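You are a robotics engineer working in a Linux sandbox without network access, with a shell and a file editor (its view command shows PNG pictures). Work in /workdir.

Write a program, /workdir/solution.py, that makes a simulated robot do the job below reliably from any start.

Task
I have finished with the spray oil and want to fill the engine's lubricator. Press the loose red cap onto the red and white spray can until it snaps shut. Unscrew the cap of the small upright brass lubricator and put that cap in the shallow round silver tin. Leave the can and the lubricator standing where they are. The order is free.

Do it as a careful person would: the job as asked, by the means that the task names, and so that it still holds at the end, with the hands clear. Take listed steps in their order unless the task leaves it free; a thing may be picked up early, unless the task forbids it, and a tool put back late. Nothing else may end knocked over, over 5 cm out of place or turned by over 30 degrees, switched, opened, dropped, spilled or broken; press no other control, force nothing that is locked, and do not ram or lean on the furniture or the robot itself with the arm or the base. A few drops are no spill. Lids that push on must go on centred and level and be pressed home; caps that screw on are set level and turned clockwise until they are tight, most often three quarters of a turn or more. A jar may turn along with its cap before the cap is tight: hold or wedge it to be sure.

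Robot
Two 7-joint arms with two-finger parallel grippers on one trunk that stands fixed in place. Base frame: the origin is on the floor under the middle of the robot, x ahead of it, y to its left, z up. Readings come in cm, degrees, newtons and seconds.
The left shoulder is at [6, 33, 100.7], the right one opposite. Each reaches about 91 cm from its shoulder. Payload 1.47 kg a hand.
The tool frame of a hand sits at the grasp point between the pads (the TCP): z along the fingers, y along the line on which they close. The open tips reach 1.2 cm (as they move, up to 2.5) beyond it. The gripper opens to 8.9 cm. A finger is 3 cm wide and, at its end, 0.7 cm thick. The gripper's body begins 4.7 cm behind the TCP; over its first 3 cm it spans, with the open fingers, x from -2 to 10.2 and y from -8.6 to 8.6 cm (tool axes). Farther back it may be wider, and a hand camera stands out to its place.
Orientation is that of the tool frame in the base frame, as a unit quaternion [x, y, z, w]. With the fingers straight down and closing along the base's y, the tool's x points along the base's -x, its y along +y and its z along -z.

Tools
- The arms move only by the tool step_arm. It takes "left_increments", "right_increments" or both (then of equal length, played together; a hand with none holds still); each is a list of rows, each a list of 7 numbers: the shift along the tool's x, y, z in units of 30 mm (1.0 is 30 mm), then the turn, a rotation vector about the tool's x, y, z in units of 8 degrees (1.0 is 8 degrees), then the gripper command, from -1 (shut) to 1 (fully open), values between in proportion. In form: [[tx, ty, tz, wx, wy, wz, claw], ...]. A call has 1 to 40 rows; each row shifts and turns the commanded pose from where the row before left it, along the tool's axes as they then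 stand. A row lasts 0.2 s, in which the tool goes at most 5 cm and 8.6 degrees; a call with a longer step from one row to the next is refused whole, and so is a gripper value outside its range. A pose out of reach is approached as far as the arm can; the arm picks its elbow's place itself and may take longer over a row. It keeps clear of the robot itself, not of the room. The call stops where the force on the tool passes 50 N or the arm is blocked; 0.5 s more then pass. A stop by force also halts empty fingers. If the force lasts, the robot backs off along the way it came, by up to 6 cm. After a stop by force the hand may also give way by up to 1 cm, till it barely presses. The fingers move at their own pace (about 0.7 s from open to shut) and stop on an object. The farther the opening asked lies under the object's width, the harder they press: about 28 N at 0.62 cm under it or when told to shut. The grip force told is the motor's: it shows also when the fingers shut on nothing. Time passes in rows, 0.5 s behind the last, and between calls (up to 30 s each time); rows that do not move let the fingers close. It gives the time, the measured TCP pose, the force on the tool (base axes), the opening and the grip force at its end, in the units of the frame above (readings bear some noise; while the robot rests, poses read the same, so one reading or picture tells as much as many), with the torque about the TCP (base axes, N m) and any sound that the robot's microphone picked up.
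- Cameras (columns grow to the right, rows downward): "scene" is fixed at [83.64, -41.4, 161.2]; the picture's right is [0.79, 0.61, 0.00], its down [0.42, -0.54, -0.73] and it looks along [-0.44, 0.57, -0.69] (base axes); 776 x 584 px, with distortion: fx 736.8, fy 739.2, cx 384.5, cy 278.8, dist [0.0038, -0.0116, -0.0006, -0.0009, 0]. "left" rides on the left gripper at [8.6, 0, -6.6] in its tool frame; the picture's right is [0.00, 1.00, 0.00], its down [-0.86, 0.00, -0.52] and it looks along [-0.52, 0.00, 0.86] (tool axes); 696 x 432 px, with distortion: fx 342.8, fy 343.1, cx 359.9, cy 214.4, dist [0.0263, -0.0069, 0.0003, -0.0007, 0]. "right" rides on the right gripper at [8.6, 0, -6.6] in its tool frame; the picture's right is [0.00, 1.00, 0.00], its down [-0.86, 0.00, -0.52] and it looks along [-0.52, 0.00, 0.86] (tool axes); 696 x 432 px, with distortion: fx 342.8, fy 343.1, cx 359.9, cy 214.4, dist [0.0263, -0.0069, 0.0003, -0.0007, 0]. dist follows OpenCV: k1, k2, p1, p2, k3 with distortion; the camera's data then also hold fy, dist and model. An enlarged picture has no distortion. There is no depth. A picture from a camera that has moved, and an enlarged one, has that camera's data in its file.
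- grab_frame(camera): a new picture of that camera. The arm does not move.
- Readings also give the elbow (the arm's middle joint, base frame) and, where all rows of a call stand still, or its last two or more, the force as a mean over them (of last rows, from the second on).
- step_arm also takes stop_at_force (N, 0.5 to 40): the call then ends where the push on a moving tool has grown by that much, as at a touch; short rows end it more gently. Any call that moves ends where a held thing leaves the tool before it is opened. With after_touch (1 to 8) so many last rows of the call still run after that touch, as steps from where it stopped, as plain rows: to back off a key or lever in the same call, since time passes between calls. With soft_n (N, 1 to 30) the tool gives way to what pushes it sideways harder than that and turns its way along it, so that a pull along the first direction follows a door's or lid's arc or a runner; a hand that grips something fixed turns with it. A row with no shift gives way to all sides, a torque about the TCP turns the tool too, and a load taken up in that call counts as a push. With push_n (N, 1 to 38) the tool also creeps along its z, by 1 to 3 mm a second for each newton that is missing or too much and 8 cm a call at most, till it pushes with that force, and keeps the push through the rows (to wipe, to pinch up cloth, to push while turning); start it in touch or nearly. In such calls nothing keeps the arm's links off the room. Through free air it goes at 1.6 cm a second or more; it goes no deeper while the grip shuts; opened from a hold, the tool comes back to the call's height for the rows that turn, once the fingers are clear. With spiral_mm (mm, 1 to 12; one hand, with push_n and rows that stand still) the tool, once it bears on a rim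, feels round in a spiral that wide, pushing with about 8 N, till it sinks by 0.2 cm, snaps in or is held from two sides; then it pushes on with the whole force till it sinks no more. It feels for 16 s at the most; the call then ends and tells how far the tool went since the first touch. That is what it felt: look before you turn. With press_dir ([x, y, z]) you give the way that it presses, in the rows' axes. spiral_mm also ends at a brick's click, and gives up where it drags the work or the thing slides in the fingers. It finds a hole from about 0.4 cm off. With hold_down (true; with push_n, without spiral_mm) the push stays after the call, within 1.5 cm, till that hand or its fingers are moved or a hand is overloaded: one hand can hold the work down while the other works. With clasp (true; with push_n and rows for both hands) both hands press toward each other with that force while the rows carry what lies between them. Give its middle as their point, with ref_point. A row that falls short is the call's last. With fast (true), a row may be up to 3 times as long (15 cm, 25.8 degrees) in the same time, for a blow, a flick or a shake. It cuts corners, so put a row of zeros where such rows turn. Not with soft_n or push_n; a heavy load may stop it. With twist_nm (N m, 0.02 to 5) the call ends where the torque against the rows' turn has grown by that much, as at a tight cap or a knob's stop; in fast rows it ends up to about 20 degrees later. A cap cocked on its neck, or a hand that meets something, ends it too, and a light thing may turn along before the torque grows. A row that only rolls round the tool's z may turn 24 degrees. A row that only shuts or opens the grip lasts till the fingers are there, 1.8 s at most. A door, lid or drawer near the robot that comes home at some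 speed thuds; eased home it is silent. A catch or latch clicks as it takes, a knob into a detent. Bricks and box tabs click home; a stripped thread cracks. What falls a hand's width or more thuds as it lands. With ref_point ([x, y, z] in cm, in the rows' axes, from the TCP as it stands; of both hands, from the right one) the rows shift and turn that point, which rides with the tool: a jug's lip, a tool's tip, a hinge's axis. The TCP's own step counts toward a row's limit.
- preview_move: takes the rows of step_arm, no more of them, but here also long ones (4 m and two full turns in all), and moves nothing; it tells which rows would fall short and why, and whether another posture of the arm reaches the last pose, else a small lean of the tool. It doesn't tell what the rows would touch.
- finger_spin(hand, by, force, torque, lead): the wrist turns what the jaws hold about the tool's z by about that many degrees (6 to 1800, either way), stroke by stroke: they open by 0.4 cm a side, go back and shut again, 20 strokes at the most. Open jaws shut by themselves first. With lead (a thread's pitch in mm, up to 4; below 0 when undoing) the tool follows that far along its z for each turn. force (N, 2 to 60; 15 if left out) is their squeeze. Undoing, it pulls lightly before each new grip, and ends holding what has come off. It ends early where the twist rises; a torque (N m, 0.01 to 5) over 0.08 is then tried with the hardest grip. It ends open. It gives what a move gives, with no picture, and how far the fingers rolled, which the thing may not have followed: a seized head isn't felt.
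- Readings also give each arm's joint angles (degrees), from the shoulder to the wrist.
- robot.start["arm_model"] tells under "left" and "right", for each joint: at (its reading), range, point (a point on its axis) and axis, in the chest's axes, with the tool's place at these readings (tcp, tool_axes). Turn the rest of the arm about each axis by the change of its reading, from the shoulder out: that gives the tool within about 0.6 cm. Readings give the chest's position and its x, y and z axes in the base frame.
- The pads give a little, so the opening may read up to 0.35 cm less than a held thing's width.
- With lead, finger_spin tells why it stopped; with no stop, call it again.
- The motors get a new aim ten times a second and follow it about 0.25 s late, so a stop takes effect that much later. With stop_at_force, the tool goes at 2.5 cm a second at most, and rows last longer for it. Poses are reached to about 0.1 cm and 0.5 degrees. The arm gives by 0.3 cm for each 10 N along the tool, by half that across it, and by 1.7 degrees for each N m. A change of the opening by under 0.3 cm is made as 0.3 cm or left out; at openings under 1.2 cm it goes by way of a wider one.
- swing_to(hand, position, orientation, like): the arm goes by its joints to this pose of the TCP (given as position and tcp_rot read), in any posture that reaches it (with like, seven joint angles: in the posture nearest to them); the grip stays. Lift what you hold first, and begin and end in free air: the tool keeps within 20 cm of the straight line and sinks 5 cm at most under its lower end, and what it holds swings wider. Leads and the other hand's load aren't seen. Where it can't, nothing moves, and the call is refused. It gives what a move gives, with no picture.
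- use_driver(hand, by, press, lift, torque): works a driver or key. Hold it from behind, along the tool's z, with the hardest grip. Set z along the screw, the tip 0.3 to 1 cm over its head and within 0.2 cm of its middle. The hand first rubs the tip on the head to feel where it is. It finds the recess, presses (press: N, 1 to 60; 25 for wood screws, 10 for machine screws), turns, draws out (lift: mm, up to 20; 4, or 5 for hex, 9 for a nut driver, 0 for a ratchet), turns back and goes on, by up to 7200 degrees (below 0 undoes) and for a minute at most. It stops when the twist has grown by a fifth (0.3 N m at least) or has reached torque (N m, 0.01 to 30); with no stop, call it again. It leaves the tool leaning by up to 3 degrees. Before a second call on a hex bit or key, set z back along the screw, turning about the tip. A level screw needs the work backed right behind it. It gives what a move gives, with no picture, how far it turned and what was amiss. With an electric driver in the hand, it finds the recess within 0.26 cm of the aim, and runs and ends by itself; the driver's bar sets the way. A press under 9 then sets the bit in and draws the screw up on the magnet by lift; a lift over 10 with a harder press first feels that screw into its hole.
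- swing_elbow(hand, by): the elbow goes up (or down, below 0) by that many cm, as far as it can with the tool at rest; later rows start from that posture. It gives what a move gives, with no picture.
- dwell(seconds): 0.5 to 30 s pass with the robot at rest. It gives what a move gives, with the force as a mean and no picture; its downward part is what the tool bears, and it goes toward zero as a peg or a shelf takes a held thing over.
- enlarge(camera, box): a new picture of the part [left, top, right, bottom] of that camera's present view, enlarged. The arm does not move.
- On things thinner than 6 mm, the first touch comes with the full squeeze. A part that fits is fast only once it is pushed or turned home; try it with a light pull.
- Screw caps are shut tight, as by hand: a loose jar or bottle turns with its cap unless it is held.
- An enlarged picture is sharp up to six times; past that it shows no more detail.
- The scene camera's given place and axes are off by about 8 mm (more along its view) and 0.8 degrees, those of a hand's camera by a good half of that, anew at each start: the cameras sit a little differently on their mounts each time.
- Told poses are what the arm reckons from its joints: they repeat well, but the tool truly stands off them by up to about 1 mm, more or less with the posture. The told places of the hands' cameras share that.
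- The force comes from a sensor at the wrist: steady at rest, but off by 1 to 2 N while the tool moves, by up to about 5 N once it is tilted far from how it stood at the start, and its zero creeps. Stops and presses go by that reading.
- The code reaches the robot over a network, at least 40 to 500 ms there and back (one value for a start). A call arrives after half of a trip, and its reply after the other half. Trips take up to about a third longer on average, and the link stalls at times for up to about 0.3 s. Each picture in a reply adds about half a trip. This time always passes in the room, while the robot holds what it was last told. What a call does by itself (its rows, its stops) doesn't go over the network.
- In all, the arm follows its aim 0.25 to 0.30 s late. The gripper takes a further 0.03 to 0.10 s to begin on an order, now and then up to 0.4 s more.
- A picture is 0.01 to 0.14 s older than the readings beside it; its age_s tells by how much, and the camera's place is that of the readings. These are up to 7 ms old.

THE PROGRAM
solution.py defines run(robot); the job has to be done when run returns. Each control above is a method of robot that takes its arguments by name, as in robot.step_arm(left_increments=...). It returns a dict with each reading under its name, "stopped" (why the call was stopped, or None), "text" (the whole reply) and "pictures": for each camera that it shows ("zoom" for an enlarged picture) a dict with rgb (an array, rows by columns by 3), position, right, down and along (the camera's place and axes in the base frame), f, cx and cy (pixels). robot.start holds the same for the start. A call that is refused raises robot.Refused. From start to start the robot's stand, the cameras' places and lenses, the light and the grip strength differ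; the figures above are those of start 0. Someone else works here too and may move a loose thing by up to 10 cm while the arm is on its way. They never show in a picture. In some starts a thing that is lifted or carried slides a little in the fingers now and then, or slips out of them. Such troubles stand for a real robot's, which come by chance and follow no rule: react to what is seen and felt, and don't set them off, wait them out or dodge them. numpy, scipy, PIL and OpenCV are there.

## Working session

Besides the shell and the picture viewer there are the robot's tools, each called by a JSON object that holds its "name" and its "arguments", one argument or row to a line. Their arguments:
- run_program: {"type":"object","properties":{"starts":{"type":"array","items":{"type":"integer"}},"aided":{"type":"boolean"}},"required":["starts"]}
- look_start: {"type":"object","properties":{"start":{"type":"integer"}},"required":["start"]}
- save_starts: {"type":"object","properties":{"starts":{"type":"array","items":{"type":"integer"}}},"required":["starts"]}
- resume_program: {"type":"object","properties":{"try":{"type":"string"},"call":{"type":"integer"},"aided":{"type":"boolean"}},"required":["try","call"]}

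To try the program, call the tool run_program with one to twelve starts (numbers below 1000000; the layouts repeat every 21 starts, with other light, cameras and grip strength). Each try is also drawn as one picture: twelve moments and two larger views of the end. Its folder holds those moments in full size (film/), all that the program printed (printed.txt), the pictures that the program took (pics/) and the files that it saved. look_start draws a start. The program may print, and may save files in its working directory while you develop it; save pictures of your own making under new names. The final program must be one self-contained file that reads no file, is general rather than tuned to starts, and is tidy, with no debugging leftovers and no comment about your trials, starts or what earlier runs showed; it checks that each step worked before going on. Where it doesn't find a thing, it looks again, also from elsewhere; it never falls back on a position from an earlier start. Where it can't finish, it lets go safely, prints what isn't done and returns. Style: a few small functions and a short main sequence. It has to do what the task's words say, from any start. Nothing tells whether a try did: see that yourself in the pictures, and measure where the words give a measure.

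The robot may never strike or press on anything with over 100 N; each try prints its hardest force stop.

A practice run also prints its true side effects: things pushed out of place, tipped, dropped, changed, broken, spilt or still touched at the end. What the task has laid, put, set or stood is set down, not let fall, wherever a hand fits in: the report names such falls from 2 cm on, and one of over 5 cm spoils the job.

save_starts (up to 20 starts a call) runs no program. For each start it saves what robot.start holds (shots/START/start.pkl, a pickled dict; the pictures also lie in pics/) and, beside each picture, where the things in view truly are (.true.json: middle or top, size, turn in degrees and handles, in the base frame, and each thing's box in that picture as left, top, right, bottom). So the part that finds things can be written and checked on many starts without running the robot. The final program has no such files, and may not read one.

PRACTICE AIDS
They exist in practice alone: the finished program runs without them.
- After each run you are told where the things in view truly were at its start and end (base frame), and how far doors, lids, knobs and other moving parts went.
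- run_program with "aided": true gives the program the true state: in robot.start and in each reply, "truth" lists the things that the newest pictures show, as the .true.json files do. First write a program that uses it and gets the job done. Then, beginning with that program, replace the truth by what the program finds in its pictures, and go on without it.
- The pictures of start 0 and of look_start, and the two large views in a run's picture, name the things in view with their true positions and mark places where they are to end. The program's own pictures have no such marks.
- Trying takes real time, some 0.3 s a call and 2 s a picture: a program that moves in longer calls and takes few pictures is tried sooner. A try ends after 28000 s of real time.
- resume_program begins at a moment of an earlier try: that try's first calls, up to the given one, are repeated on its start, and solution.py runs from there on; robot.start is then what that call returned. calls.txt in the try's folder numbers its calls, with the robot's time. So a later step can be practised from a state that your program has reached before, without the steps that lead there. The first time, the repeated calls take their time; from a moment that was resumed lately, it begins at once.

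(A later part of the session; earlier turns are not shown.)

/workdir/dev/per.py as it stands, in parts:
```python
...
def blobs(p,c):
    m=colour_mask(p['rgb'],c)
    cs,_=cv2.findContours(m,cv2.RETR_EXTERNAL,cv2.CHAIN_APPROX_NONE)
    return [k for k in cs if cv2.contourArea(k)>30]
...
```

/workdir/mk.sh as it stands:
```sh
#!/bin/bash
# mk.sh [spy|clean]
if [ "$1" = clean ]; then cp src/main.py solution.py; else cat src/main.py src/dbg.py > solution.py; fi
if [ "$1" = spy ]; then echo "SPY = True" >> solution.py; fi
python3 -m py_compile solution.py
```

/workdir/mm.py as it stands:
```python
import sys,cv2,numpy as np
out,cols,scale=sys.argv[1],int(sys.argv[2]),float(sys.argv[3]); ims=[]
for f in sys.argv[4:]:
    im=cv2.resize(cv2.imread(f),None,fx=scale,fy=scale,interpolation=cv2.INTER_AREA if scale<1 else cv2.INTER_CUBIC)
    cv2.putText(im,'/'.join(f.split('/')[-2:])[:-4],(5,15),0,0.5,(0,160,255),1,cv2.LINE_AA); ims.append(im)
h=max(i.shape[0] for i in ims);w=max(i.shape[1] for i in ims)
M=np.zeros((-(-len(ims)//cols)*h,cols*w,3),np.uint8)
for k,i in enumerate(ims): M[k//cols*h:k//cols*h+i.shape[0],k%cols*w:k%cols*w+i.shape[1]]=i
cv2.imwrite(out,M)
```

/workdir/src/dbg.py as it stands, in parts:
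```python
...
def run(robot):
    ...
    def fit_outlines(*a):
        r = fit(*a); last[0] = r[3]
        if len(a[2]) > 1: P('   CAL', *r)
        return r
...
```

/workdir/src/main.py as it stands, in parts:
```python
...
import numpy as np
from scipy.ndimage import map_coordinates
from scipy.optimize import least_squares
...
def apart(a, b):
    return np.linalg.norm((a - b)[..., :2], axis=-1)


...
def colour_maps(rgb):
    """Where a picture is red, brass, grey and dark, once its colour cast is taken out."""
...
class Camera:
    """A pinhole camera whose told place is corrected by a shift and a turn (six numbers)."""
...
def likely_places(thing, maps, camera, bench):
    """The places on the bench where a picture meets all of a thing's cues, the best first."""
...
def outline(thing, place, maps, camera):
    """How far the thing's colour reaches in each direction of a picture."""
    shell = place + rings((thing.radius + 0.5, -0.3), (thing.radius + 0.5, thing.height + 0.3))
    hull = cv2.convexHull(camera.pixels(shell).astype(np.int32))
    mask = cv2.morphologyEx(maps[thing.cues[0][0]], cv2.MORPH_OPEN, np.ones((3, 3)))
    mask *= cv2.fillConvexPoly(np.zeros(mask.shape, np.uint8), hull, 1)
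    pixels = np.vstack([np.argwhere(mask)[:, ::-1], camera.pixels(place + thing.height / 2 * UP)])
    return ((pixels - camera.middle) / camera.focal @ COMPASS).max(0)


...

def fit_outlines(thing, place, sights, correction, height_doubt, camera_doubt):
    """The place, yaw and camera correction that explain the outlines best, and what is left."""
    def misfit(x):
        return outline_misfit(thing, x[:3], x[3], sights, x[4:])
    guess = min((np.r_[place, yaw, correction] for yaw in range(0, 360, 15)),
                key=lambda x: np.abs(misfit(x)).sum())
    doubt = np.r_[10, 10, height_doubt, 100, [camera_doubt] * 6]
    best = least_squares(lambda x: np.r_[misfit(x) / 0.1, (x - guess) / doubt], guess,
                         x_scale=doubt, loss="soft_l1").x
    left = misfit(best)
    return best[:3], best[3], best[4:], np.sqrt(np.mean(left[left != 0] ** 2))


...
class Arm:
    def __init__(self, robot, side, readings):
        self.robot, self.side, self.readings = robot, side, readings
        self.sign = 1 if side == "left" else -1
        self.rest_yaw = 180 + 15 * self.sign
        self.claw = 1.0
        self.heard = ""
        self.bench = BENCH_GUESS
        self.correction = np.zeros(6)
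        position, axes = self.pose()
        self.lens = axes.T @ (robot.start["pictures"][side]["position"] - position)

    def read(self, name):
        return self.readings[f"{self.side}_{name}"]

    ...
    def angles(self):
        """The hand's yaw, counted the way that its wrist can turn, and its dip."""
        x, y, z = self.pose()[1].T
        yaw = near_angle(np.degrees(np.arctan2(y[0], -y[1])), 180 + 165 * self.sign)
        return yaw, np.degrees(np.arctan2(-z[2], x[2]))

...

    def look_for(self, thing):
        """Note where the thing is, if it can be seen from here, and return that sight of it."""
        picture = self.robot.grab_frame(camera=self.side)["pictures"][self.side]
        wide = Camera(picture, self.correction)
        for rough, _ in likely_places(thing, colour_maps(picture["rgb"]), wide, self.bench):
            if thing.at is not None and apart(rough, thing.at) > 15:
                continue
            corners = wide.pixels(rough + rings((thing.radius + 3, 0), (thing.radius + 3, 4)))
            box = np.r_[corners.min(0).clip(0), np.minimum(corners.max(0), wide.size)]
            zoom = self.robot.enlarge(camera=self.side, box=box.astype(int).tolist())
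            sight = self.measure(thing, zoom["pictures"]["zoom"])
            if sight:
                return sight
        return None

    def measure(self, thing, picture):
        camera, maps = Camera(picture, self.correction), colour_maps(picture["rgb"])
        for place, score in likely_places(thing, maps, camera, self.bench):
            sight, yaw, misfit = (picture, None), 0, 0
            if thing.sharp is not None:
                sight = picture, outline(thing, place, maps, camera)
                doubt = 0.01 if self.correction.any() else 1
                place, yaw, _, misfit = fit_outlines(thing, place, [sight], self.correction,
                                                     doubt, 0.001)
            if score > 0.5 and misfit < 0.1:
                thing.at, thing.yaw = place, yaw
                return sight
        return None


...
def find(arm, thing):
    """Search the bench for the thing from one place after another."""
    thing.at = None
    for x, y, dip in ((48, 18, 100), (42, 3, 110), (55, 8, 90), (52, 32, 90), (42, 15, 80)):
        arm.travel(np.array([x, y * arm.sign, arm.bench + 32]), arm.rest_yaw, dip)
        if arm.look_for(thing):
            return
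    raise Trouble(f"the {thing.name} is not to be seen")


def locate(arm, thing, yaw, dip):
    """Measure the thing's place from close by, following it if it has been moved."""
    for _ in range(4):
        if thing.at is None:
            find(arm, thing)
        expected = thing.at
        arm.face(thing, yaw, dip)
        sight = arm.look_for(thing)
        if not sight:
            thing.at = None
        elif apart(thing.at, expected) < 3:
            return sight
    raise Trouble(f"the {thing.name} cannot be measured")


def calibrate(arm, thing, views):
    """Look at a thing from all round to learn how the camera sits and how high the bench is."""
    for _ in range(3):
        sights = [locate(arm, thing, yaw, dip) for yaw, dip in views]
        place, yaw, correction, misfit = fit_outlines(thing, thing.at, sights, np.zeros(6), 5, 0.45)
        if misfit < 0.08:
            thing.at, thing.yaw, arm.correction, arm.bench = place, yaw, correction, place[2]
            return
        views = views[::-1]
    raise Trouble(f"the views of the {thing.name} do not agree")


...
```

```bash
cd /workdir; cut -c1-170 runs/014_start0/log.txt | head -120 | grep -v "^[0-9]* let_go" | head -100; ls runs/014_start0/pics | head -40
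```

```text
2 run l n6 [ 38.01  28.01 119.95] [195.  90.] F[-0.1, 0.2, 0.3] Mz0.02 g8.87 J7 -144   
3 find r n4 [ 48.03 -18.04 120.  ] [165. 100.] F[-0.5, 0.2, 0.2] Mz-0.01 g8.87 J7 -138   
   measure red cap [1.0] True [ 59.25 -16.96  87.39] 285 misfit 0.007
5 locate r n3 [ 50.9  -14.64 111.09] [165. 115.] F[-0.9, 0.2, 0.0] Mz0.0 g8.87 J7 -123   
   measure red cap [1.0] True [ 59.36 -17.13  87.52] 27 misfit 0.009
8 locate r n9 [ 60.6  -18.44 110.99] [130.  90.] F[-0.3, 0.2, -0.3] Mz0.01 g8.87 J7 -124   
   measure red cap [1.0] True [ 58.91 -17.02  87.48] 198 misfit 0.008
14 locate r n19 [ 50.29 -20.03 110.99] [20. 70.] F[-0.3, 0.2, 0.0] Mz-0.02 g8.87 J7 6   
   measure red cap [1.0] True [ 59.03 -16.8   87.38] 339 misfit 0.006
18 locate r n13 [ 58.02 -15.53 111.  ] [-50.  90.] F[-0.1, 0.0, 0.0] Mz0.0 g8.87 J7 64   
   measure red cap [1.0] True [ 58.88 -16.74  87.41] 274 misfit 0.008
22 locate r n14 [ 55.28 -21.84 110.99] [-125.  110.] F[0.1, 0.1, 0.2] Mz0.0 g8.87 J7 130   
   measure red cap [1.0] True [ 59.21 -16.6   87.5 ] 221 misfit 0.007
   CAL [ 58.91 -16.91  88.22] 277.9033418116137 [ 0.09  0.33 -0.75  0.06  0.02 -0.12] 0.015898516779616345
31 find r n40 [ 48.53 -18.36 119.55] [145. 101.] F[-0.2, -0.2, -0.2] Mz0.01 g8.87 J7 -120   
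32 find r n3 [ 48.01 -18.05 120.19] [165. 100.] F[0.1, -0.2, 0.3] Mz0.0 g8.87 J7 -140   
   measure spray can [1.0, 0.33] True [57.38 -4.69 88.22] 23 misfit 0.006
42 locate r n40 [ 53.18 -10.67 111.9 ] [-105.  109.] F[-0.5, -0.2, 0.2] Mz-0.02 g8.87 J7 121   
43 locate r n3 [ 53.56 -10.13 111.25] [-125.  110.] F[-0.3, 0.2, -0.4] Mz-0.02 g8.87 J7 145   
   measure spray can [1.0] True [57.38 -4.91 88.22] 121 misfit 0.008
45 pick_red_cap r n1 [ 53.58 -10.12 111.29] [-125.  110.] F[-0.2, 0.0, -0.1] Mz-0.01 g8.87 J7 145   
46 locate r n4 [ 55.51 -21.71 111.16] [-125.  110.] F[-0.4, -0.1, -0.1] Mz-0.01 g8.87 J7 132   
   measure red cap [1.0] True [ 58.9  -16.9   88.22] 102 misfit 0.008
48 pick_red_cap r n2 [ 58.95 -16.88 111.24] [-125.  110.] F[-0.2, -0.3, 0.0] Mz0.0 g8.87 J7 131   
49 pick_red_cap r n5 [ 58.9  -16.91  96.74] [-125.  110.] F[0.1, -0.2, 0.2] Mz0.0 g8.87 J7 122   
   measure red cap [1.0] False [ 58.9  -16.9   88.22] 102 misfit 0.332
55 pick_red_cap r n1 [ 58.81 -16.82 111.29] [-125.  110.] F[-0.2, -0.2, 0.1] Mz-0.01 g8.87 J7 132   
56 locate r n2 [ 55.63 -21.62 111.17] [-125.  110.] F[-0.3, -0.4, -0.2] Mz0.0 g8.87 J7 131   
   measure red cap [1.0] True [ 58.9  -16.89  88.22] 285 misfit 0.005
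58 pick_red_cap r n2 [ 58.93 -16.96 111.27] [-125.  110.] F[-0.1, -0.5, 0.3] Mz0.0 g8.87 J7 131   
59 pick_red_cap r n5 [ 58.92 -16.94  96.74] [-125.  110.] F[-0.2, -0.1, 0.3] Mz-0.02 g8.87 J7 122   
   measure red cap [1.0] False [ 58.9  -16.89  88.22] 285 misfit 0.310
65 pick_red_cap r n1 [ 58.84 -16.89 111.15] [-125.  110.] F[-0.2, -0.3, -0.2] Mz0.0 g8.87 J7 131   
66 locate r n2 [ 55.61 -21.61 111.24] [-125.  110.] F[-0.2, 0.0, 0.0] Mz-0.01 g8.87 J7 131   
   measure red cap [1.0] True [ 58.9  -16.93  88.22] 284 misfit 0.011
68 pick_red_cap r n2 [ 58.94 -17.02 111.22] [-125.  110.] F[-0.2, -0.5, 0.0] Mz-0.01 g8.87 J7 131   
69 pick_red_cap r n5 [ 58.86 -16.9   96.67] [-125.  110.] F[0.0, -0.1, 0.2] Mz0.0 g8.87 J7 122   
   measure red cap [1.0] False [ 58.9  -16.93  88.22] 284 misfit 0.332
74 pick_red_cap r n1 [ 58.86 -16.89 111.17] [-125.  110.] F[-0.2, -0.3, 0.1] Mz-0.01 g8.87 J7 131   
76 locate r n2 [ 55.53 -21.65 111.19] [-125.  110.] F[-0.1, 0.0, 0.0] Mz-0.01 g8.87 J7 132   
   measure red cap [1.0] True [ 58.92 -16.91  88.22] 280 misfit 0.005
77 pick_red_cap r n2 [ 58.95 -17.   111.27] [-125.  110.] F[0.2, -0.3, 0.4] Mz0.01 g8.87 J7 131   
79 pick_red_cap r n5 [ 58.86 -16.89  96.67] [-125.  110.] F[0.0, 0.2, 0.1] Mz0.0 g8.87 J7 122   
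   measure red cap [1.0] False [ 58.92 -16.91  88.22] 280 misfit 0.308
86 run l n1 [ 38.01  28.   120.  ] [195.  90.] F[-0.1, 0.2, 0.0] Mz0.01 g8.87 J7 -143   
96 run r n40 [ 40.33 -26.84 119.18] [133.  92.] F[-0.1, 0.2, 0.0] Mz0.0 g8.87 J7 -108   
98 run r n5 [ 38.   -28.05 120.29] [165.  90.] F[-0.3, 0.1, 0.1] Mz0.0 g8.87 J7 -136   
99 find l n5 [ 47.96  17.91 120.05] [195. 100.] F[0.1, -0.1, 0.1] Mz0.02 g8.87 J7 -139   
   measure lubricator [1.0] True [58.45 14.34 88.39] 270 misfit 0.013
101 locate l n4 [ 48.27  11.74 110.98] [195. 120.] F[0.1, -0.5, 0.0] Mz0.04 g8.87 J7 -116   
   measure lubricator [1.0] True [58.23 14.34 88.44] 270 misfit 0.019
105 locate l n10 [ 59.4   15.59 110.99] [230.  90.] F[0.1, -0.1, 0.3] Mz0.02 g8.87 J7 -116   
   measure lubricator [0.77] True [58.54 14.87 88.18] 270 misfit 0.011
110 locate l n19 [ 50.23  17.89 111.06] [340.  70.] F[-0.3, 0.1, -0.4] Mz0.01 g8.87 J7 4   
   measure lubricator [1.0] True [57.37 15.76 88.28] 271 misfit 0.010
113 locate l n12 [ 56.    14.64 110.96] [400.  90.] F[-0.3, 0.1, 0.1] Mz0.01 g8.87 J7 58   
   measure lubricator [0.6] True [56.85 15.14 88.17] 271 misfit 0.009
118 locate l n17 [ 52.5   20.33 110.91] [490. 112.] F[0.1, 0.2, -0.2] Mz-0.01 g8.87 J7 138   
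   measure lubricator [1.0] True [57.35 14.22 88.49] 271 misfit 0.014
   CAL [57.69 14.33 87.88] 76.45783124811699 [ 0.62 -0.42  0.14  0.33 -0.05 -0.08] 0.24969968001470497
119 locate l n1 [ 53.19  19.21 111.14] [490. 112.] F[0.0, 0.1, -0.1] Mz0.01 g8.87 J7 139   
   measure lubricator [1.0] True [57.36 14.22 88.48] 272 misfit 0.014
123 locate l n16 [ 55.94  13.04 110.94] [400.  90.] F[0.4, 0.0, 0.4] Mz0.01 g8.87 J7 60   
   measure lubricator [0.85] True [56.8  15.14 88.13] 271 misfit 0.011
127 locate l n12 [ 48.35  18.17 110.94] [340.  70.] F[0.2, -0.2, -0.3] Mz0.02 g8.87 J7 6   
   measure lubricator [1.0] True [57.39 15.81 88.14] 271 misfit 0.009
132 locate l n19 [ 58.6   17.19 110.99] [230.  90.] F[0.0, 0.2, 0.1] Mz0.02 g8.87 J7 -118   
   measure lubricator [0.84] True [58.58 14.9  88.17] 270 misfit 0.012
135 locate l n10 [ 48.18  12.06 110.91] [195. 120.] F[0.3, -0.2, 0.0] Mz0.02 g8.87 J7 -114   
   measure lubricator [1.0] True [58.21 14.34 88.45] 271 misfit 0.018
   CAL [57.73 14.29 87.77] 83.70851877086123 [ 0.56 -0.69  0.61  0.16  0.04  0.01] 0.25645732864920523
136 locate l n1 [ 48.17  11.65 111.  ] [195. 120.] F[0.2, -0.1, -0.2] Mz0.02 g8.87 J7 -115   
   measure lubricator [1.0] True [58.22 14.34 88.42] 271 misfit 0.019
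140 locate l n10 [ 59.35  15.73 111.07] [230.  90.] F[0.0, 0.2, -0.1] Mz0.02 g8.87 J7 -118   
   measure lubricator [0.77] True [58.55 14.9  88.09] 270 misfit 0.012
145 locate l n19 [ 50.21  17.94 110.9 ] [340.  70.] F[0.0, 0.1, -0.2] Mz0.01 g8.87 J7 6   
   measure lubricator [0.96] True [57.37 15.76 88.31] 271 misfit 0.009
148 locate l n12 [ 55.99  14.45 111.05] [400.  90.] F[0.3, 0.1, 0.0] Mz0.02 g8.87 J7 57   
   measure lubricator [0.72] False [57.37 15.76 88.31] 271 misfit 0.208
156 find l n31 [ 48.    18.09 119.96] [195. 100.] F[0.1, 0.3, -0.3] Mz0.01 g8.87 J7 -142   
   measure lubricator [1.0] True [58.48 14.39 88.32] 270 misfit 0.014
163 locate l n31 [ 57.15  13.19 111.05] [400.  90.] F[-0.1, 0.2, -0.2] Mz0.01 g8.87 J7 58   
   measure lubricator [0.66] True [56.81 15.12 88.17] 271 misfit 0.010
168 locate l n17 [ 52.45  20.36 110.99] [490. 112.] F[0.2, -0.2, -0.2] Mz0.01 g8.87 J7 139   
   measure lubricator [1.0] True [57.37 14.19 88.51] 272 misfit 0.013
   CAL [57.68 14.29 87.88] 75.74088923346658 [ 0.55 -0.48  0.18  0.27  0.    0.04] 0.2508602725952328
179 run l n40 [ 39.89  27.   118.85] [233.  93.] F[0.2, 0.1, -0.2] Mz0.01 g8.87 J7 -99   
180 run l n6 [ 38.03  28.05 120.07] [195.  90.] F[0.0, -0.3, -0.4] Mz0.01 g8.87 J7 -133   
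183 run r n1 [ 38.01 -28.   120.18] [165.  90.] F[0.0, 0.1, 0.1] Mz0.0 g8.87 J7 -136   
000_left.json
000_left.png
000_right.json
000_right.png
000_scene.json
000_scene.png
003_right.json
003_right.png
004_zoom.json
004_zoom.png
007_right.json
007_right.png
008_zoom.json
008_zoom.png
010_right.json
010_right.png
011_zoom.json
011_zoom.png
014_right.json
014_right.png
015_zoom.json
015_zoom.png
017_right.json
017_right.png
018_zoom.json
018_zoom.png
021_right.json
021_right.png
022_zoom.json
022_zoom.png
026_right.json
026_right.png
027_zoom.json
027_zoom.png
031_right.json
031_right.png
032_zoom.json
032_zoom.png
035_right.json
035_right.png
```

```bash
cd /workdir; ls runs/014_start0/pics/*.png | sed -n '20,26p'; python3 mm.py m.png 2 1 $(ls runs/014_start0/pics/*.png | sed -n '18,23p')
```

```text
runs/014_start0/pics/035_right.png
runs/014_start0/pics/036_zoom.png
runs/014_start0/pics/040_right.png
runs/014_start0/pics/041_zoom.png
runs/014_start0/pics/047_right.png
runs/014_start0/pics/048_zoom.png
runs/014_start0/pics/052_right.png
```

View /workdir/m.png

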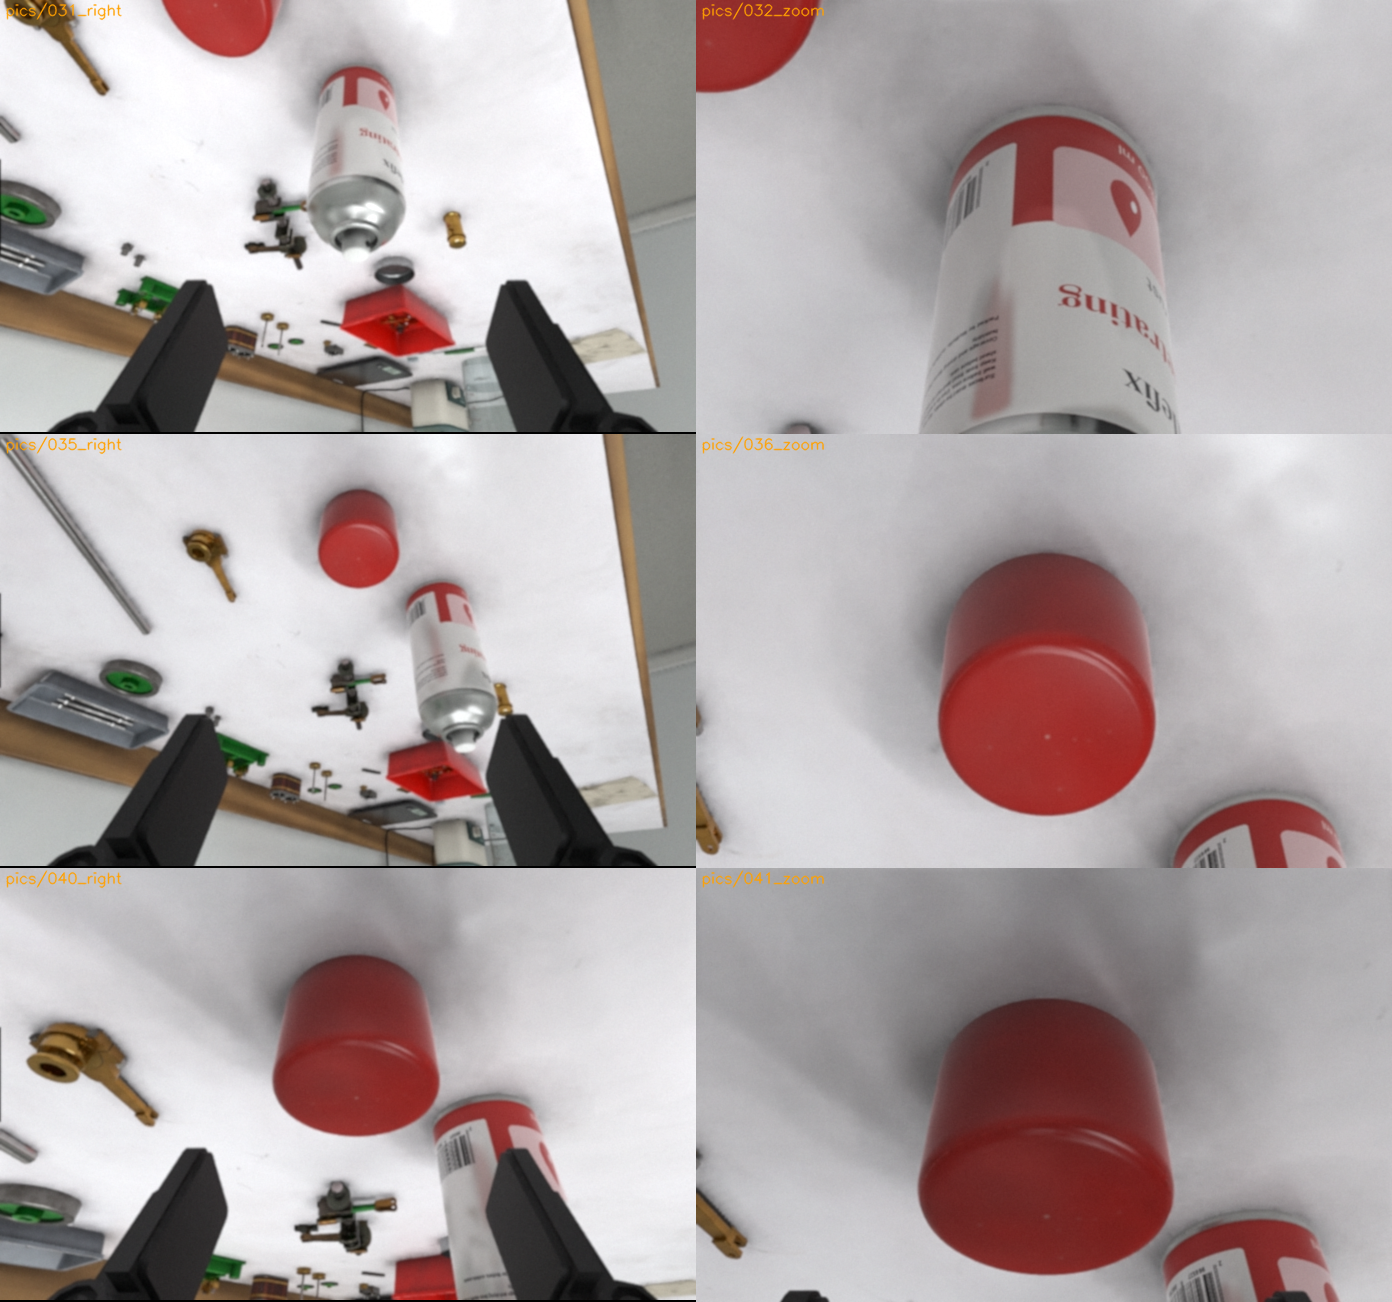

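```bash
cd /workdir; python3 - <<'E'
s=open('src/main.py').read()
def rep(a,b):
    global s
    assert s.count(a)==1,(s.count(a),a)
    s=s.replace(a,b)
rep("""    mask = cv2.morphologyEx(maps[thing.cues[0][0]], cv2.MORPH_OPEN, np.ones((3, 3)))
    mask *= cv2.fillConvexPoly(np.zeros(mask.shape, np.uint8), hull, 1)
""","""    blobs = label(cv2.morphologyEx(maps[thing.cues[0][0]], cv2.MORPH_OPEN, np.ones((3, 3))))[0]
    inside = cv2.fillConvexPoly(np.zeros(blobs.shape, np.uint8), hull, 1)
    share = np.bincount(blobs.ravel(), inside.ravel()) / np.bincount(blobs.ravel())
    mask = (blobs > 0) & (inside > 0) & (share[blobs] > 0.25)
""")
rep("import map_coordinates","import label, map_coordinates")
rep("def fit_outlines(thing, place, sights, correction, height_doubt, camera_doubt):","def fit_outlines(thing, place, yaws, sights, correction, height_doubt, camera_doubt):")
rep("""    guess = min((np.r_[place, yaw, correction] for yaw in range(0, 360, 15)),
                key=lambda x: np.abs(misfit(x)).sum())
""","""    guess = min((np.r_[place, yaw, correction] for yaw in yaws), key=lambda x: misfit(x).std())
""")
rep("""                place, yaw, _, misfit = fit_outlines(thing, place, [sight], self.correction,
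                                                     doubt, 0.001)""","""                place, yaw, _, misfit = fit_outlines(thing, place, range(0, 360, 15), [sight],
                                                     self.correction, doubt, 0.001)""")
rep("""fit_outlines(thing, thing.at, sights, np.zeros(6), 5, 0.45)""","""fit_outlines(thing, thing.at, [thing.yaw], sights,
                                                      np.zeros(6), 5, 0.45)""")
rep("""    def look_for(self, thing):
        \"\"\"Note where the thing is, if it can be seen from here, and return that sight of it.\"\"\"
        picture = self.robot.grab_frame(camera=self.side)["pictures"][self.side]
        wide = Camera(picture, self.correction)
        for rough, _ in likely_places(thing, colour_maps(picture["rgb"]), wide, self.bench):
""","""    def glance(self, thing):
        \"\"\"The camera as it stands and the places in its view where the thing may be.\"\"\"
        picture = self.robot.grab_frame(camera=self.side)["pictures"][self.side]
        camera = Camera(picture, self.correction)
        return camera, likely_places(thing, colour_maps(picture["rgb"]), camera, self.bench)

    def look_for(self, thing):
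        \"\"\"Note where the thing is, if it can be seen from here, and return that sight of it.\"\"\"
        wide, places = self.glance(thing)
        for rough, _ in places:
""")
rep("""    expected = thing.at
    return arm.look_for(thing) is not None and apart(thing.at, expected) < 0.6
""","""    return any(apart(place, thing.at) < 0.8 for place, _ in arm.glance(thing)[1])
""")
rep("""            thing.at = None
        elif""","""            thing.at = None
            yaw += 35 * np.sign(arm.middle_yaw - yaw)
        elif""")
rep("""        self.rest_yaw = 180 + 15 * self.sign
""","""        self.rest_yaw = 180 + 15 * self.sign
        self.middle_yaw = 180 + 165 * self.sign    # the wrist turns half round either way from here
""")
rep("y[0], -y[1])), 180 + 165 * self.sign)","y[0], -y[1])), self.middle_yaw)")
open('src/main.py','w').write(s)
s=open('src/dbg.py').read()
rep("len(a[2])","len(a[3])")
open('src/dbg.py','w').write(s)
E
./mk.sh spy
```

```text
(no output)
```

{"name": "run_program", "arguments": {
  "starts": [0],
  "aided": true
}}

```text
start 0: the program ran to its end; ended at 242 s after 178 calls; force stops 0; side effects: none; picture: runs/015_start0/film.png
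truly, at the start (base frame, cm): penetrating oil can middle [57.5, -5.0, 96.1], turned -90.0 degrees; brass lubricator middle [57.5, 14.4, 89.7], turned -90.0 degrees; lid middle [59.0, -17.0, 90.3], turned -90.0 degrees; lubricator cap middle [57.5, 15.0, 91.8], turned -90.0 degrees
truly, at the end (base frame, cm): penetrating oil can middle [57.5, -5.0, 96.1], turned -90.0 degrees; brass lubricator middle [57.7, 14.8, 89.7], turned -97.0 degrees; lid middle [57.5, -5.0, 103.3], turned -91.0 degrees; lubricator cap middle [57.7, 15.4, 91.8], turned 121.0 degrees
Not done: open_the_lubricator: what the left hand held has slipped out
```

```bash
cd /workdir; awk '/pick_red/{f=1} f' runs/015_start0/log.txt | cut -c1-260 | grep -v " locate \| find "
```

```text
44 pick_red_cap r n1 [ 53.67 -10.12 111.27] [-125.  110.] F[-0.1, -0.1, 0.1] Mz-0.01 g8.87 J7 145   
   measure red cap [1.0] True [ 58.91 -16.89  88.22] 136 misfit 0.007
47 pick_red_cap r n2 [ 58.96 -16.89 111.22] [-125.  110.] F[0.0, -0.5, -0.3] Mz0.0 g8.87 J7 132   
49 pick_red_cap r n5 [ 58.87 -16.89  96.74] [-125.  110.] F[-0.1, -0.4, 0.1] Mz0.0 g8.87 J7 122   
54 pick_red_cap r n21 [ 58.88 -16.84  91.82] [-125.  110.] F[-0.1, -0.1, 0.3] Mz-0.01 g8.87 J7 116   
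56 pick_red_cap r n1 [ 58.89 -16.82  91.85] [-125.  110.] F[-0.6, -0.1, 2.5] Mz0.0 g5.85 J7 116   
   measure spray can [1.0] True [57.41 -4.92 88.22] 345 misfit 0.001
60 press_red_cap_on r n2 [ 57.46  -4.86 111.19] [-125.  110.] F[-0.3, -0.2, -0.1] Mz-0.01 g5.85 J7 144   
61 press_red_cap_on r n1 [ 57.37  -4.95 108.69] [-125.  110.] F[0.0, -0.5, -0.5] Mz0.01 g5.85 J7 143   
66 press_red_cap_on r n20 [ 57.43  -4.92 104.89] [-125.  110.] F[-0.2, -0.3, 0.8] Mz0.0 g6.49 J7 141 STOP stopped in row 18 (right hand): the force on the tool change  
68 press_red_cap_on r n9 [ 57.53  -4.84 104.76] [-125.  110.] F[-0.5, -0.3, 1.0] Mz0.0 g6.49 J7 142 STOP stopped in row 9 (right hand): the force on the tool changed snap 
69 press_red_cap_on r n1 [ 57.4   -4.92 104.72] [-125.  110.] F[-0.4, -0.1, 0.1] Mz-0.01 g8.87 J7 142  snap 
70 let_go l n1 [ 38.01  27.99 120.  ] [195.  90.] F[-0.3, 0.0, 0.2] Mz0.0 g8.87 J7 -144   
71 let_go l n1 [ 38.01  27.99 120.  ] [195.  90.] F[-0.3, 0.0, 0.2] Mz0.0 g8.87 J7 -144   
72 run l n1 [ 38.01  27.99 120.  ] [195.  90.] F[-0.3, 0.1, 0.2] Mz0.0 g8.87 J7 -144   
72 let_go r n1 [ 57.4   -4.91 104.73] [-125.  110.] F[-0.4, -0.2, 0.1] Mz-0.01 g8.87 J7 142  snap 
74 let_go r n2 [ 57.45  -4.84 111.14] [-125.  110.] F[0.3, 0.0, -0.3] Mz0.01 g8.87 J7 145  snap 
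82 run r n40 [ 40.23 -25.52 119.32] [133.  92.] F[-0.1, 0.1, 0.2] Mz0.0 g8.87 J7 -110  snap 
84 run r n5 [ 38.03 -28.08 120.31] [166.  90.] F[0.0, 0.0, 0.1] Mz0.0 g8.87 J7 -141  snap 
   measure lubricator [1.0] True [58.46 14.37 88.35] 270 misfit 0.013
   measure lubricator [1.0] True [58.23 14.32 88.41] 271 misfit 0.019
   measure lubricator [0.76] True [58.55 14.9  88.19] 271 misfit 0.011
   measure lubricator [1.0] True [57.37 15.78 88.29] 271 misfit 0.009
   measure lubricator [0.64] False [57.37 15.78 88.29] 271 misfit 0.206
   measure lubricator [1.0] True [58.44 14.37 88.36] 270 misfit 0.013
   measure lubricator [0.92] True [57.12 15.54 88.26] 271 misfit 0.012
   measure lubricator [1.0] True [57.37 14.2  88.46] 271 misfit 0.015
   CAL [57.69 14.92 87.96] 270.6786986340986 [ 0.41 -0.52  0.03  0.16  0.49  0.33] 0.013148707299869545
   measure tin [0.73] True [69.7  21.17 87.96] 0 misfit 0.013
   measure tin [0.82] True [69.71 20.94 87.96] 0 misfit 0.013
145 open_the_lubricator l n14 [ 44.99  34.97 115.95] [420. 100.] F[-0.1, -0.1, -0.3] Mz0.01 g8.87 J7 61   
146 hold_lubricator r n1 [ 36.54 -27.72 117.84] [165.  90.] F[-0.1, -0.1, -0.1] Mz0.01 g4.45 J7 -141  snap | o F[-0.2, 0.2, -0.2] g8.87 z115.98 brator [57.5, 14.4, 89.7] y-90.0 t0 lubcap [57.5, 15.0, 91.8] y-90.0 t0
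   measure lubricator [0.91] True [57.35 15.11 88.22] 270 misfit 0.032
153 hold_lubricator r n9 [ 58.09  16.14 113.91] [61. 23.] F[0.0, -0.2, 0.4] Mz0.0 g4.45 J7 -91  snap | o F[0.1, -0.1, -0.3] g8.87 z115.98 brator [57.5, 14.4, 89.7] y-90.0 t0 lubcap [57.5, 15.0, 91.8] y-90.0 t0
155 hold_lubricator r n6 [57.78 16.18 96.13] [61. 23.] F[-0.4, 0.0, 0.5] Mz-0.06 g4.45 J7 -133  snap | o F[0.3, 0.0, -0.2] g8.87 z115.98 brator [57.5, 14.4, 89.7] y-90.0 t0 lubcap [57.5, 15.0, 91.8] y-90.0 t0
161 hold_lubricator r n24 [58.   16.11 90.91] [61. 23.] F[0.2, -0.1, 1.0] Mz0.0 g4.45 J7 -142 STOP stopped in row 24 (right hand): the force on the tool change snap | o F[0.1, 0.0, -0.3] g8.87 z115.98 brator [57.5, 14.4, 89.7] y-90.0 t0 lubcap [57.5, 15.0, 91.
162 hold_lubricator r n1 [57.97 16.12 90.95] [61. 23.] F[0.0, 0.1, 0.4] Mz-0.02 g4.45 J7 -140  snap | o F[0.2, 0.0, -0.3] g8.87 z115.98 brator [57.5, 14.4, 89.7] y-90.0 t0 lubcap [57.5, 15.0, 91.8] y-90.0 t0
163 hold_lubricator r n1 [57.99 16.13 91.  ] [61. 23.] F[-0.2, -0.1, 0.4] Mz-0.04 g2.18 J7 -140  snap | o F[0.3, 0.1, -0.3] g8.87 z115.98 brator [57.5, 14.5, 89.7] y-97.0 t0 lubcap [57.6, 15.1, 91.8] y-97.0 t0
164 hold_lubricator r n1 [58.02 16.16 91.  ] [61. 23.] F[-1.2, -1.1, 4.8] Mz-0.03 g2.18 J7 -141  snap | o F[0.3, 0.2, -0.3] g8.87 z115.99 brator [57.5, 14.6, 89.7] y-97.0 t0 lubcap [57.6, 15.1, 91.8] y-97.0 t0
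165 unscrew l n1 [ 45.54  35.96 113.28] [420. 100.] F[0.1, 0.1, -0.3] Mz0.01 g3.2 J7 61   | o F[-1.0, -0.7, 4.8] g2.18 z90.52 brator [57.5, 14.6, 89.7] y-97.0 t0 lubcap [57.6, 15.1, 91.8] y-97.0 t0
   measure lubricator [1.0] True [57.76 15.09 87.96] 264 misfit 0.025
171 unscrew l n7 [ 58.04  15.36 108.4 ] [399. 120.] F[0.4, 0.8, -0.2] Mz0.04 g3.2 J7 57   | o F[-1.4, -1.3, 5.2] g2.18 z90.52 brator [57.5, 14.6, 89.7] y-97.0 t0 lubcap [57.6, 15.1, 91.8] y-97.0 t0
173 unscrew l n1 [ 57.93  15.25 108.46] [399. 120.] F[0.4, 0.3, 0.1] Mz0.01 g3.2 J7 57   | o F[-0.3, -0.4, 4.7] g2.18 z90.52 brator [57.5, 14.6, 89.7] y-97.0 t0 lubcap [57.6, 15.1, 91.8] y-97.0 t0
175 unscrew l n5 [58.01 15.24 92.46] [399. 120.] F[0.5, 0.2, 0.3] Mz0.0 g3.2 J7 38   | o F[-1.1, -1.0, 5.2] g2.18 z90.52 brator [57.5, 14.6, 89.7] y-97.0 t0 lubcap [57.6, 15.1, 91.8] y-97.0 t0
176 unscrew l n4 [58.05 15.28 91.46] [399. 120.] F[0.4, 0.1, 0.0] Mz-0.01 g3.2 J7 38   | o F[-0.1, -0.2, 4.6] g2.18 z90.52 brator [57.5, 14.6, 89.7] y-97.0 t0 lubcap [57.6, 15.1, 91.8] y-97.0 t0
177 unscrew l n1 [58.03 15.32 91.46] [399. 120.] F[-0.3, 1.5, 0.4] Mz0.0 g2.01 J7 38   | o F[0.3, -0.8, 4.6] g2.18 z90.53 brator [57.6, 14.5, 89.7] y-97.0 t0 lubcap [57.6, 15.1, 91.8] y-97.0 t0
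179 unscrew l n7 [57.78 15.41 91.49] [443. 120.] F[1.3, 1.2, -0.3] Mz-0.02 g2.01 J7 69   | o F[0.4, -1.6, 4.7] g2.18 z90.52 brator [57.6, 14.4, 89.7] y-97.0 t0 lubcap [57.7, 15.0, 91.8] y-53.0 t0
181 unscrew l n6 [57.77 15.4  91.49] [443. 120.] F[-0.1, 0.4, -0.4] Mz-0.02 g2.01 J7 69 STOP stopped in row 3 (left hand): the force on the tool changed   | o F[0.2, -0.7, 0.8] g2.18 z90.53 brator [57.6, 14.4, 89.7] y-97.0 t0 lubcap [57.7, 14.9, 91.8] y-53.0 t
182 unscrew l n1 [57.79 15.38 91.5 ] [443. 120.] F[0.3, 0.1, -0.5] Mz0.0 g3.2 J7 69   | o F[-0.4, 0.1, 0.6] g2.18 z90.53 brator [57.6, 14.5, 89.7] y-97.0 t0 lubcap [57.7, 15.0, 91.8] y-53.0 t0
184 unscrew l n7 [57.99 15.32 92.48] [399. 120.] F[0.2, 0.4, 0.0] Mz0.03 g3.2 J7 38   | o F[-0.2, 0.3, 0.2] g2.18 z90.53 brator [57.6, 14.4, 89.7] y-97.0 t0 lubcap [57.7, 15.0, 91.8] y-53.0 t0
186 unscrew l n5 [58.02 15.17 91.4 ] [399. 120.] F[0.5, 0.4, -0.2] Mz0.02 g3.2 J7 38   | o F[-0.1, 0.2, 0.3] g2.18 z90.53 brator [57.6, 14.4, 89.7] y-97.0 t0 lubcap [57.7, 15.0, 91.8] y-53.0 t0
187 unscrew l n1 [58.03 15.19 91.4 ] [399. 120.] F[0.3, 0.6, 0.2] Mz0.02 g2.01 J7 38   | o F[0.1, 0.0, 0.3] g2.18 z90.53 brator [57.6, 14.4, 89.7] y-97.0 t0 lubcap [57.7, 15.0, 91.8] y-53.0 t0
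189 unscrew l n7 [57.78 15.38 91.46] [443. 120.] F[-0.9, -0.4, -0.2] Mz-0.04 g2.01 J7 69   | o F[1.5, 0.6, 1.2] g2.18 z90.57 brator [57.6, 14.5, 89.8] y-97.0 t0 lubcap [57.7, 15.0, 91.9] y-9.0 t1
191 unscrew l n7 [57.79 15.4  91.64] [443. 120.] F[0.1, 0.3, -1.7] Mz-0.04 g2.01 J7 69 STOP stopped in row 3 (left hand): the force on the tool changed   | o F[0.7, -0.1, 0.9] g2.18 z90.74 brator [57.6, 14.5, 89.9] y-97.0 t0 lubcap [57.7, 15.0, 92.0] y-9.0 t1
192 unscrew l n1 [57.79 15.41 91.65] [443. 120.] F[0.6, 0.3, -0.1] Mz-0.02 g3.2 J7 69   | o F[-0.1, 0.2, -0.5] g2.18 z90.71 brator [57.6, 14.5, 89.9] y-97.0 t0 lubcap [57.7, 15.1, 92.0] y-9.0 t0
194 unscrew l n7 [58.05 15.29 92.49] [399. 120.] F[0.3, 0.5, 0.4] Mz0.02 g3.2 J7 39   | o F[0.0, 0.1, -0.6] g2.18 z90.74 brator [57.6, 14.5, 89.9] y-97.0 t0 lubcap [57.7, 15.1, 92.0] y-9.0 t0
196 unscrew l n5 [57.94 15.24 91.48] [399. 120.] F[0.4, 0.5, 1.8] Mz0.03 g3.2 J7 39   | o F[-0.1, 0.2, -2.1] g2.18 z90.66 brator [57.6, 14.5, 89.8] y-97.0 t0 lubcap [57.7, 15.1, 91.9] y-9.0 t0
197 unscrew l n1 [57.98 15.28 91.54] [399. 120.] F[1.7, 0.0, 2.9] Mz0.02 g2.01 J7 39   | o F[-1.2, 0.4, -3.2] g2.18 z90.66 brator [57.6, 14.5, 89.8] y-97.0 t0 lubcap [57.7, 15.1, 91.9] y-10.0 t0
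199 unscrew l n7 [57.73 15.43 91.54] [443. 120.] F[0.7, 0.5, 4.5] Mz-0.01 g2.01 J7 70   | o F[-0.6, 0.0, -4.7] g2.18 z90.65 brator [57.6, 14.6, 89.8] y-97.0 t0 lubcap [57.7, 15.1, 91.9] y34.0 t0
201 unscrew l n6 [57.76 15.41 91.96] [443. 120.] F[0.7, 0.8, 0.2] Mz-0.01 g2.01 J7 70 STOP stopped in row 5 (left hand): the force on the tool changed   | o F[-0.7, -0.2, -0.4] g2.18 z91.06 brator [57.6, 14.5, 90.2] y-97.0 t1 lubcap [57.7, 15.1, 92.3] y34.0 t1
202 unscrew l n1 [57.75 15.39 91.95] [443. 120.] F[0.5, 0.2, 0.4] Mz-0.02 g3.16 J7 70   | o F[-0.3, 0.4, -0.7] g2.18 z91.03 brator [57.6, 14.6, 90.2] y-97.0 t1 lubcap [57.7, 15.1, 92.3] y34.0 t1
204 unscrew l n7 [57.97 15.24 92.45] [399. 120.] F[0.3, 0.4, 0.3] Mz0.03 g3.16 J7 40   | o F[-0.1, 0.3, -0.8] g2.18 z91.04 brator [57.6, 14.6, 90.2] y-97.0 t1 lubcap [57.7, 15.1, 92.3] y34.0 t1
206 unscrew l n4 [58.02 15.26 91.62] [399. 120.] F[0.5, 0.1, 3.5] Mz0.03 g3.2 J7 39   | o F[-0.5, 0.5, -3.8] g2.18 z90.85 brator [57.6, 14.6, 90.0] y-97.0 t1 lubcap [57.7, 15.1, 92.1] y34.0 t1
207 unscrew l n1 [58.1  15.4  91.72] [399. 120.] F[1.5, 0.4, 4.7] Mz0.0 g2.01 J7 39   | o F[-0.9, 0.1, -5.2] g2.18 z90.9 brator [57.6, 14.6, 90.1] y-97.0 t1 lubcap [57.7, 15.1, 92.2] y30.0 t1
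209 unscrew l n7 [57.82 15.5  91.66] [443. 120.] F[0.0, 2.7, 6.9] Mz-0.04 g2.01 J7 70   | o F[0.4, -2.1, -8.1] g2.18 z90.85 brator [57.6, 14.5, 90.0] y-97.0 t0 lubcap [57.7, 15.0, 92.1] y74.0 t0
211 unscrew l n6 [57.85 15.68 92.42] [443. 119.] F[0.5, 1.3, 2.1] Mz-0.05 g2.01 J7 71 STOP stopped in row 6 (left hand): the force on the tool changed   | o F[0.0, -1.2, -3.0] g2.18 z91.57 brator [57.7, 14.7, 90.8] y-97.0 t1 lubcap [57.8, 15.2, 92.9] y74.0 t1
212 unscrew l n1 [57.85 15.63 92.25] [443. 119.] F[0.8, -0.1, 0.8] Mz-0.03 g3.16 J7 71   | o F[-0.4, 0.2, -1.5] g2.18 z91.48 brator [57.7, 14.6, 90.7] y-97.0 t1 lubcap [57.8, 15.1, 92.8] y74.0 t1
214 unscrew l n7 [57.92 15.28 92.47] [399. 120.] F[0.6, 0.3, 0.1] Mz0.01 g3.16 J7 40   | o F[-0.3, 0.1, -0.9] g2.18 z91.45 brator [57.7, 14.6, 90.6] y-97.0 t1 lubcap [57.7, 15.1, 92.8] y74.0 t1
216 unscrew l n5 [58.13 15.2  91.99] [399. 120.] F[1.4, 0.4, 0.8] Mz0.01 g3.2 J7 40 STOP stopped in row 5 (left hand): the force on the tool changed   | o F[-1.3, -0.2, -1.3] g2.18 z91.23 brator [57.6, 14.6, 90.4] y-97.0 t1 lubcap [57.7, 15.1, 92.6] y74.0 t1
217 unscrew l n1 [58.08 15.29 92.04] [399. 120.] F[0.7, 0.6, 1.6] Mz-0.01 g2.01 J7 40   | o F[-0.4, -0.3, -1.7] g2.18 z91.17 brator [57.6, 14.5, 90.4] y-97.0 t1 lubcap [57.7, 15.0, 92.5] y75.0 t1
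219 unscrew l n7 [57.82 15.41 91.85] [443. 120.] F[-0.7, 2.0, 7.5] Mz-0.05 g2.01 J7 71   | o F[1.3, -1.5, -8.2] g2.18 z90.98 brator [57.6, 14.5, 90.2] y-97.0 t1 lubcap [57.7, 15.0, 92.3] y119.0 t1
221 unscrew l n5 [57.77 15.51 92.38] [443. 120.] F[1.7, 2.1, -1.5] Mz-0.01 g2.01 J7 71   | o F[-1.1, -2.0, 0.8] g2.18 z91.5 brator [57.6, 14.6, 90.7] y-97.0 t1 lubcap [57.7, 15.1, 92.8] y119.0 t1
222 unscrew l n1 [57.68 15.81 94.18] [443. 119.] F[8.4, 5.3, -19.8] Mz0.04 g2.01 J7 74   | o F[-8.4, -4.6, 19.0] g2.18 z93.19 brator [57.6, 15.0, 92.4] y-97.0 t3 lubcap [57.6, 15.4, 94.6] y118.0 t3
223 open_the_lubricator l n4 [ 57.58  15.27 106.16] [443. 120.] F[0.6, 0.2, 0.0] Mz-0.04 g0.0 J7 80 STOP stopped in row 3 (left hand): the held thing left the tool;   
224 let_go l n1 [ 57.59  15.28 106.13] [443. 120.] F[0.7, 0.2, 0.5] Mz-0.04 g2.01 J7 80   
225 let_go l n2 [ 57.58  15.31 111.01] [443. 120.] F[0.5, 0.4, 0.3] Mz-0.01 g2.01 J7 84   
234 run l n40 [ 37.98  27.93 119.95] [195.  90.] F[0.2, -0.3, -0.1] Mz0.02 g2.01 J7 -145   
235 let_go r n1 [56.7  13.65 91.21] [61. 22.] F[-0.2, 0.1, 0.1] Mz-0.04 g4.15 J7 -140  snap 
237 let_go r n6 [ 56.67  13.63 111.24] [61. 23.] F[-0.5, 0.2, 0.2] Mz-0.09 g4.15 J7 -98  snap 
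242 run r n25 [ 37.97 -28.   120.08] [165.  90.] F[0.0, 0.3, -0.1] Mz-0.01 g4.15 J7 -145  snap 
```

```bash
cd /workdir; cat > dev/ld.py <<'E'
import sys,json,glob,cv2,numpy as np; sys.path.insert(0,'src')
from main import *
np.set_printoptions(precision=2,suppress=True,linewidth=200)
def load(f):
    p=json.load(open(f[:-4]+'.json')); p['rgb']=cv2.imread(f)[...,::-1].copy(); return p
E
ls runs/015_start0/pics/*zoom.png; python3 mm.py m.png 3 0.7 $(ls runs/015_start0/pics/*zoom.png | sed -n '11,22p')
```

```text
runs/015_start0/pics/004_zoom.png
runs/015_start0/pics/008_zoom.png
runs/015_start0/pics/011_zoom.png
runs/015_start0/pics/015_zoom.png
runs/015_start0/pics/018_zoom.png
runs/015_start0/pics/022_zoom.png
runs/015_start0/pics/027_zoom.png
runs/015_start0/pics/032_zoom.png
runs/015_start0/pics/036_zoom.png
runs/015_start0/pics/047_zoom.png
runs/015_start0/pics/066_zoom.png
runs/015_start0/pics/070_zoom.png
runs/015_start0/pics/073_zoom.png
runs/015_start0/pics/077_zoom.png
runs/015_start0/pics/080_zoom.png
runs/015_start0/pics/084_zoom.png
runs/015_start0/pics/088_zoom.png
runs/015_start0/pics/091_zoom.png
runs/015_start0/pics/096_zoom.png
runs/015_start0/pics/101_zoom.png
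runs/015_start0/pics/108_zoom.png
runs/015_start0/pics/126_zoom.png
```

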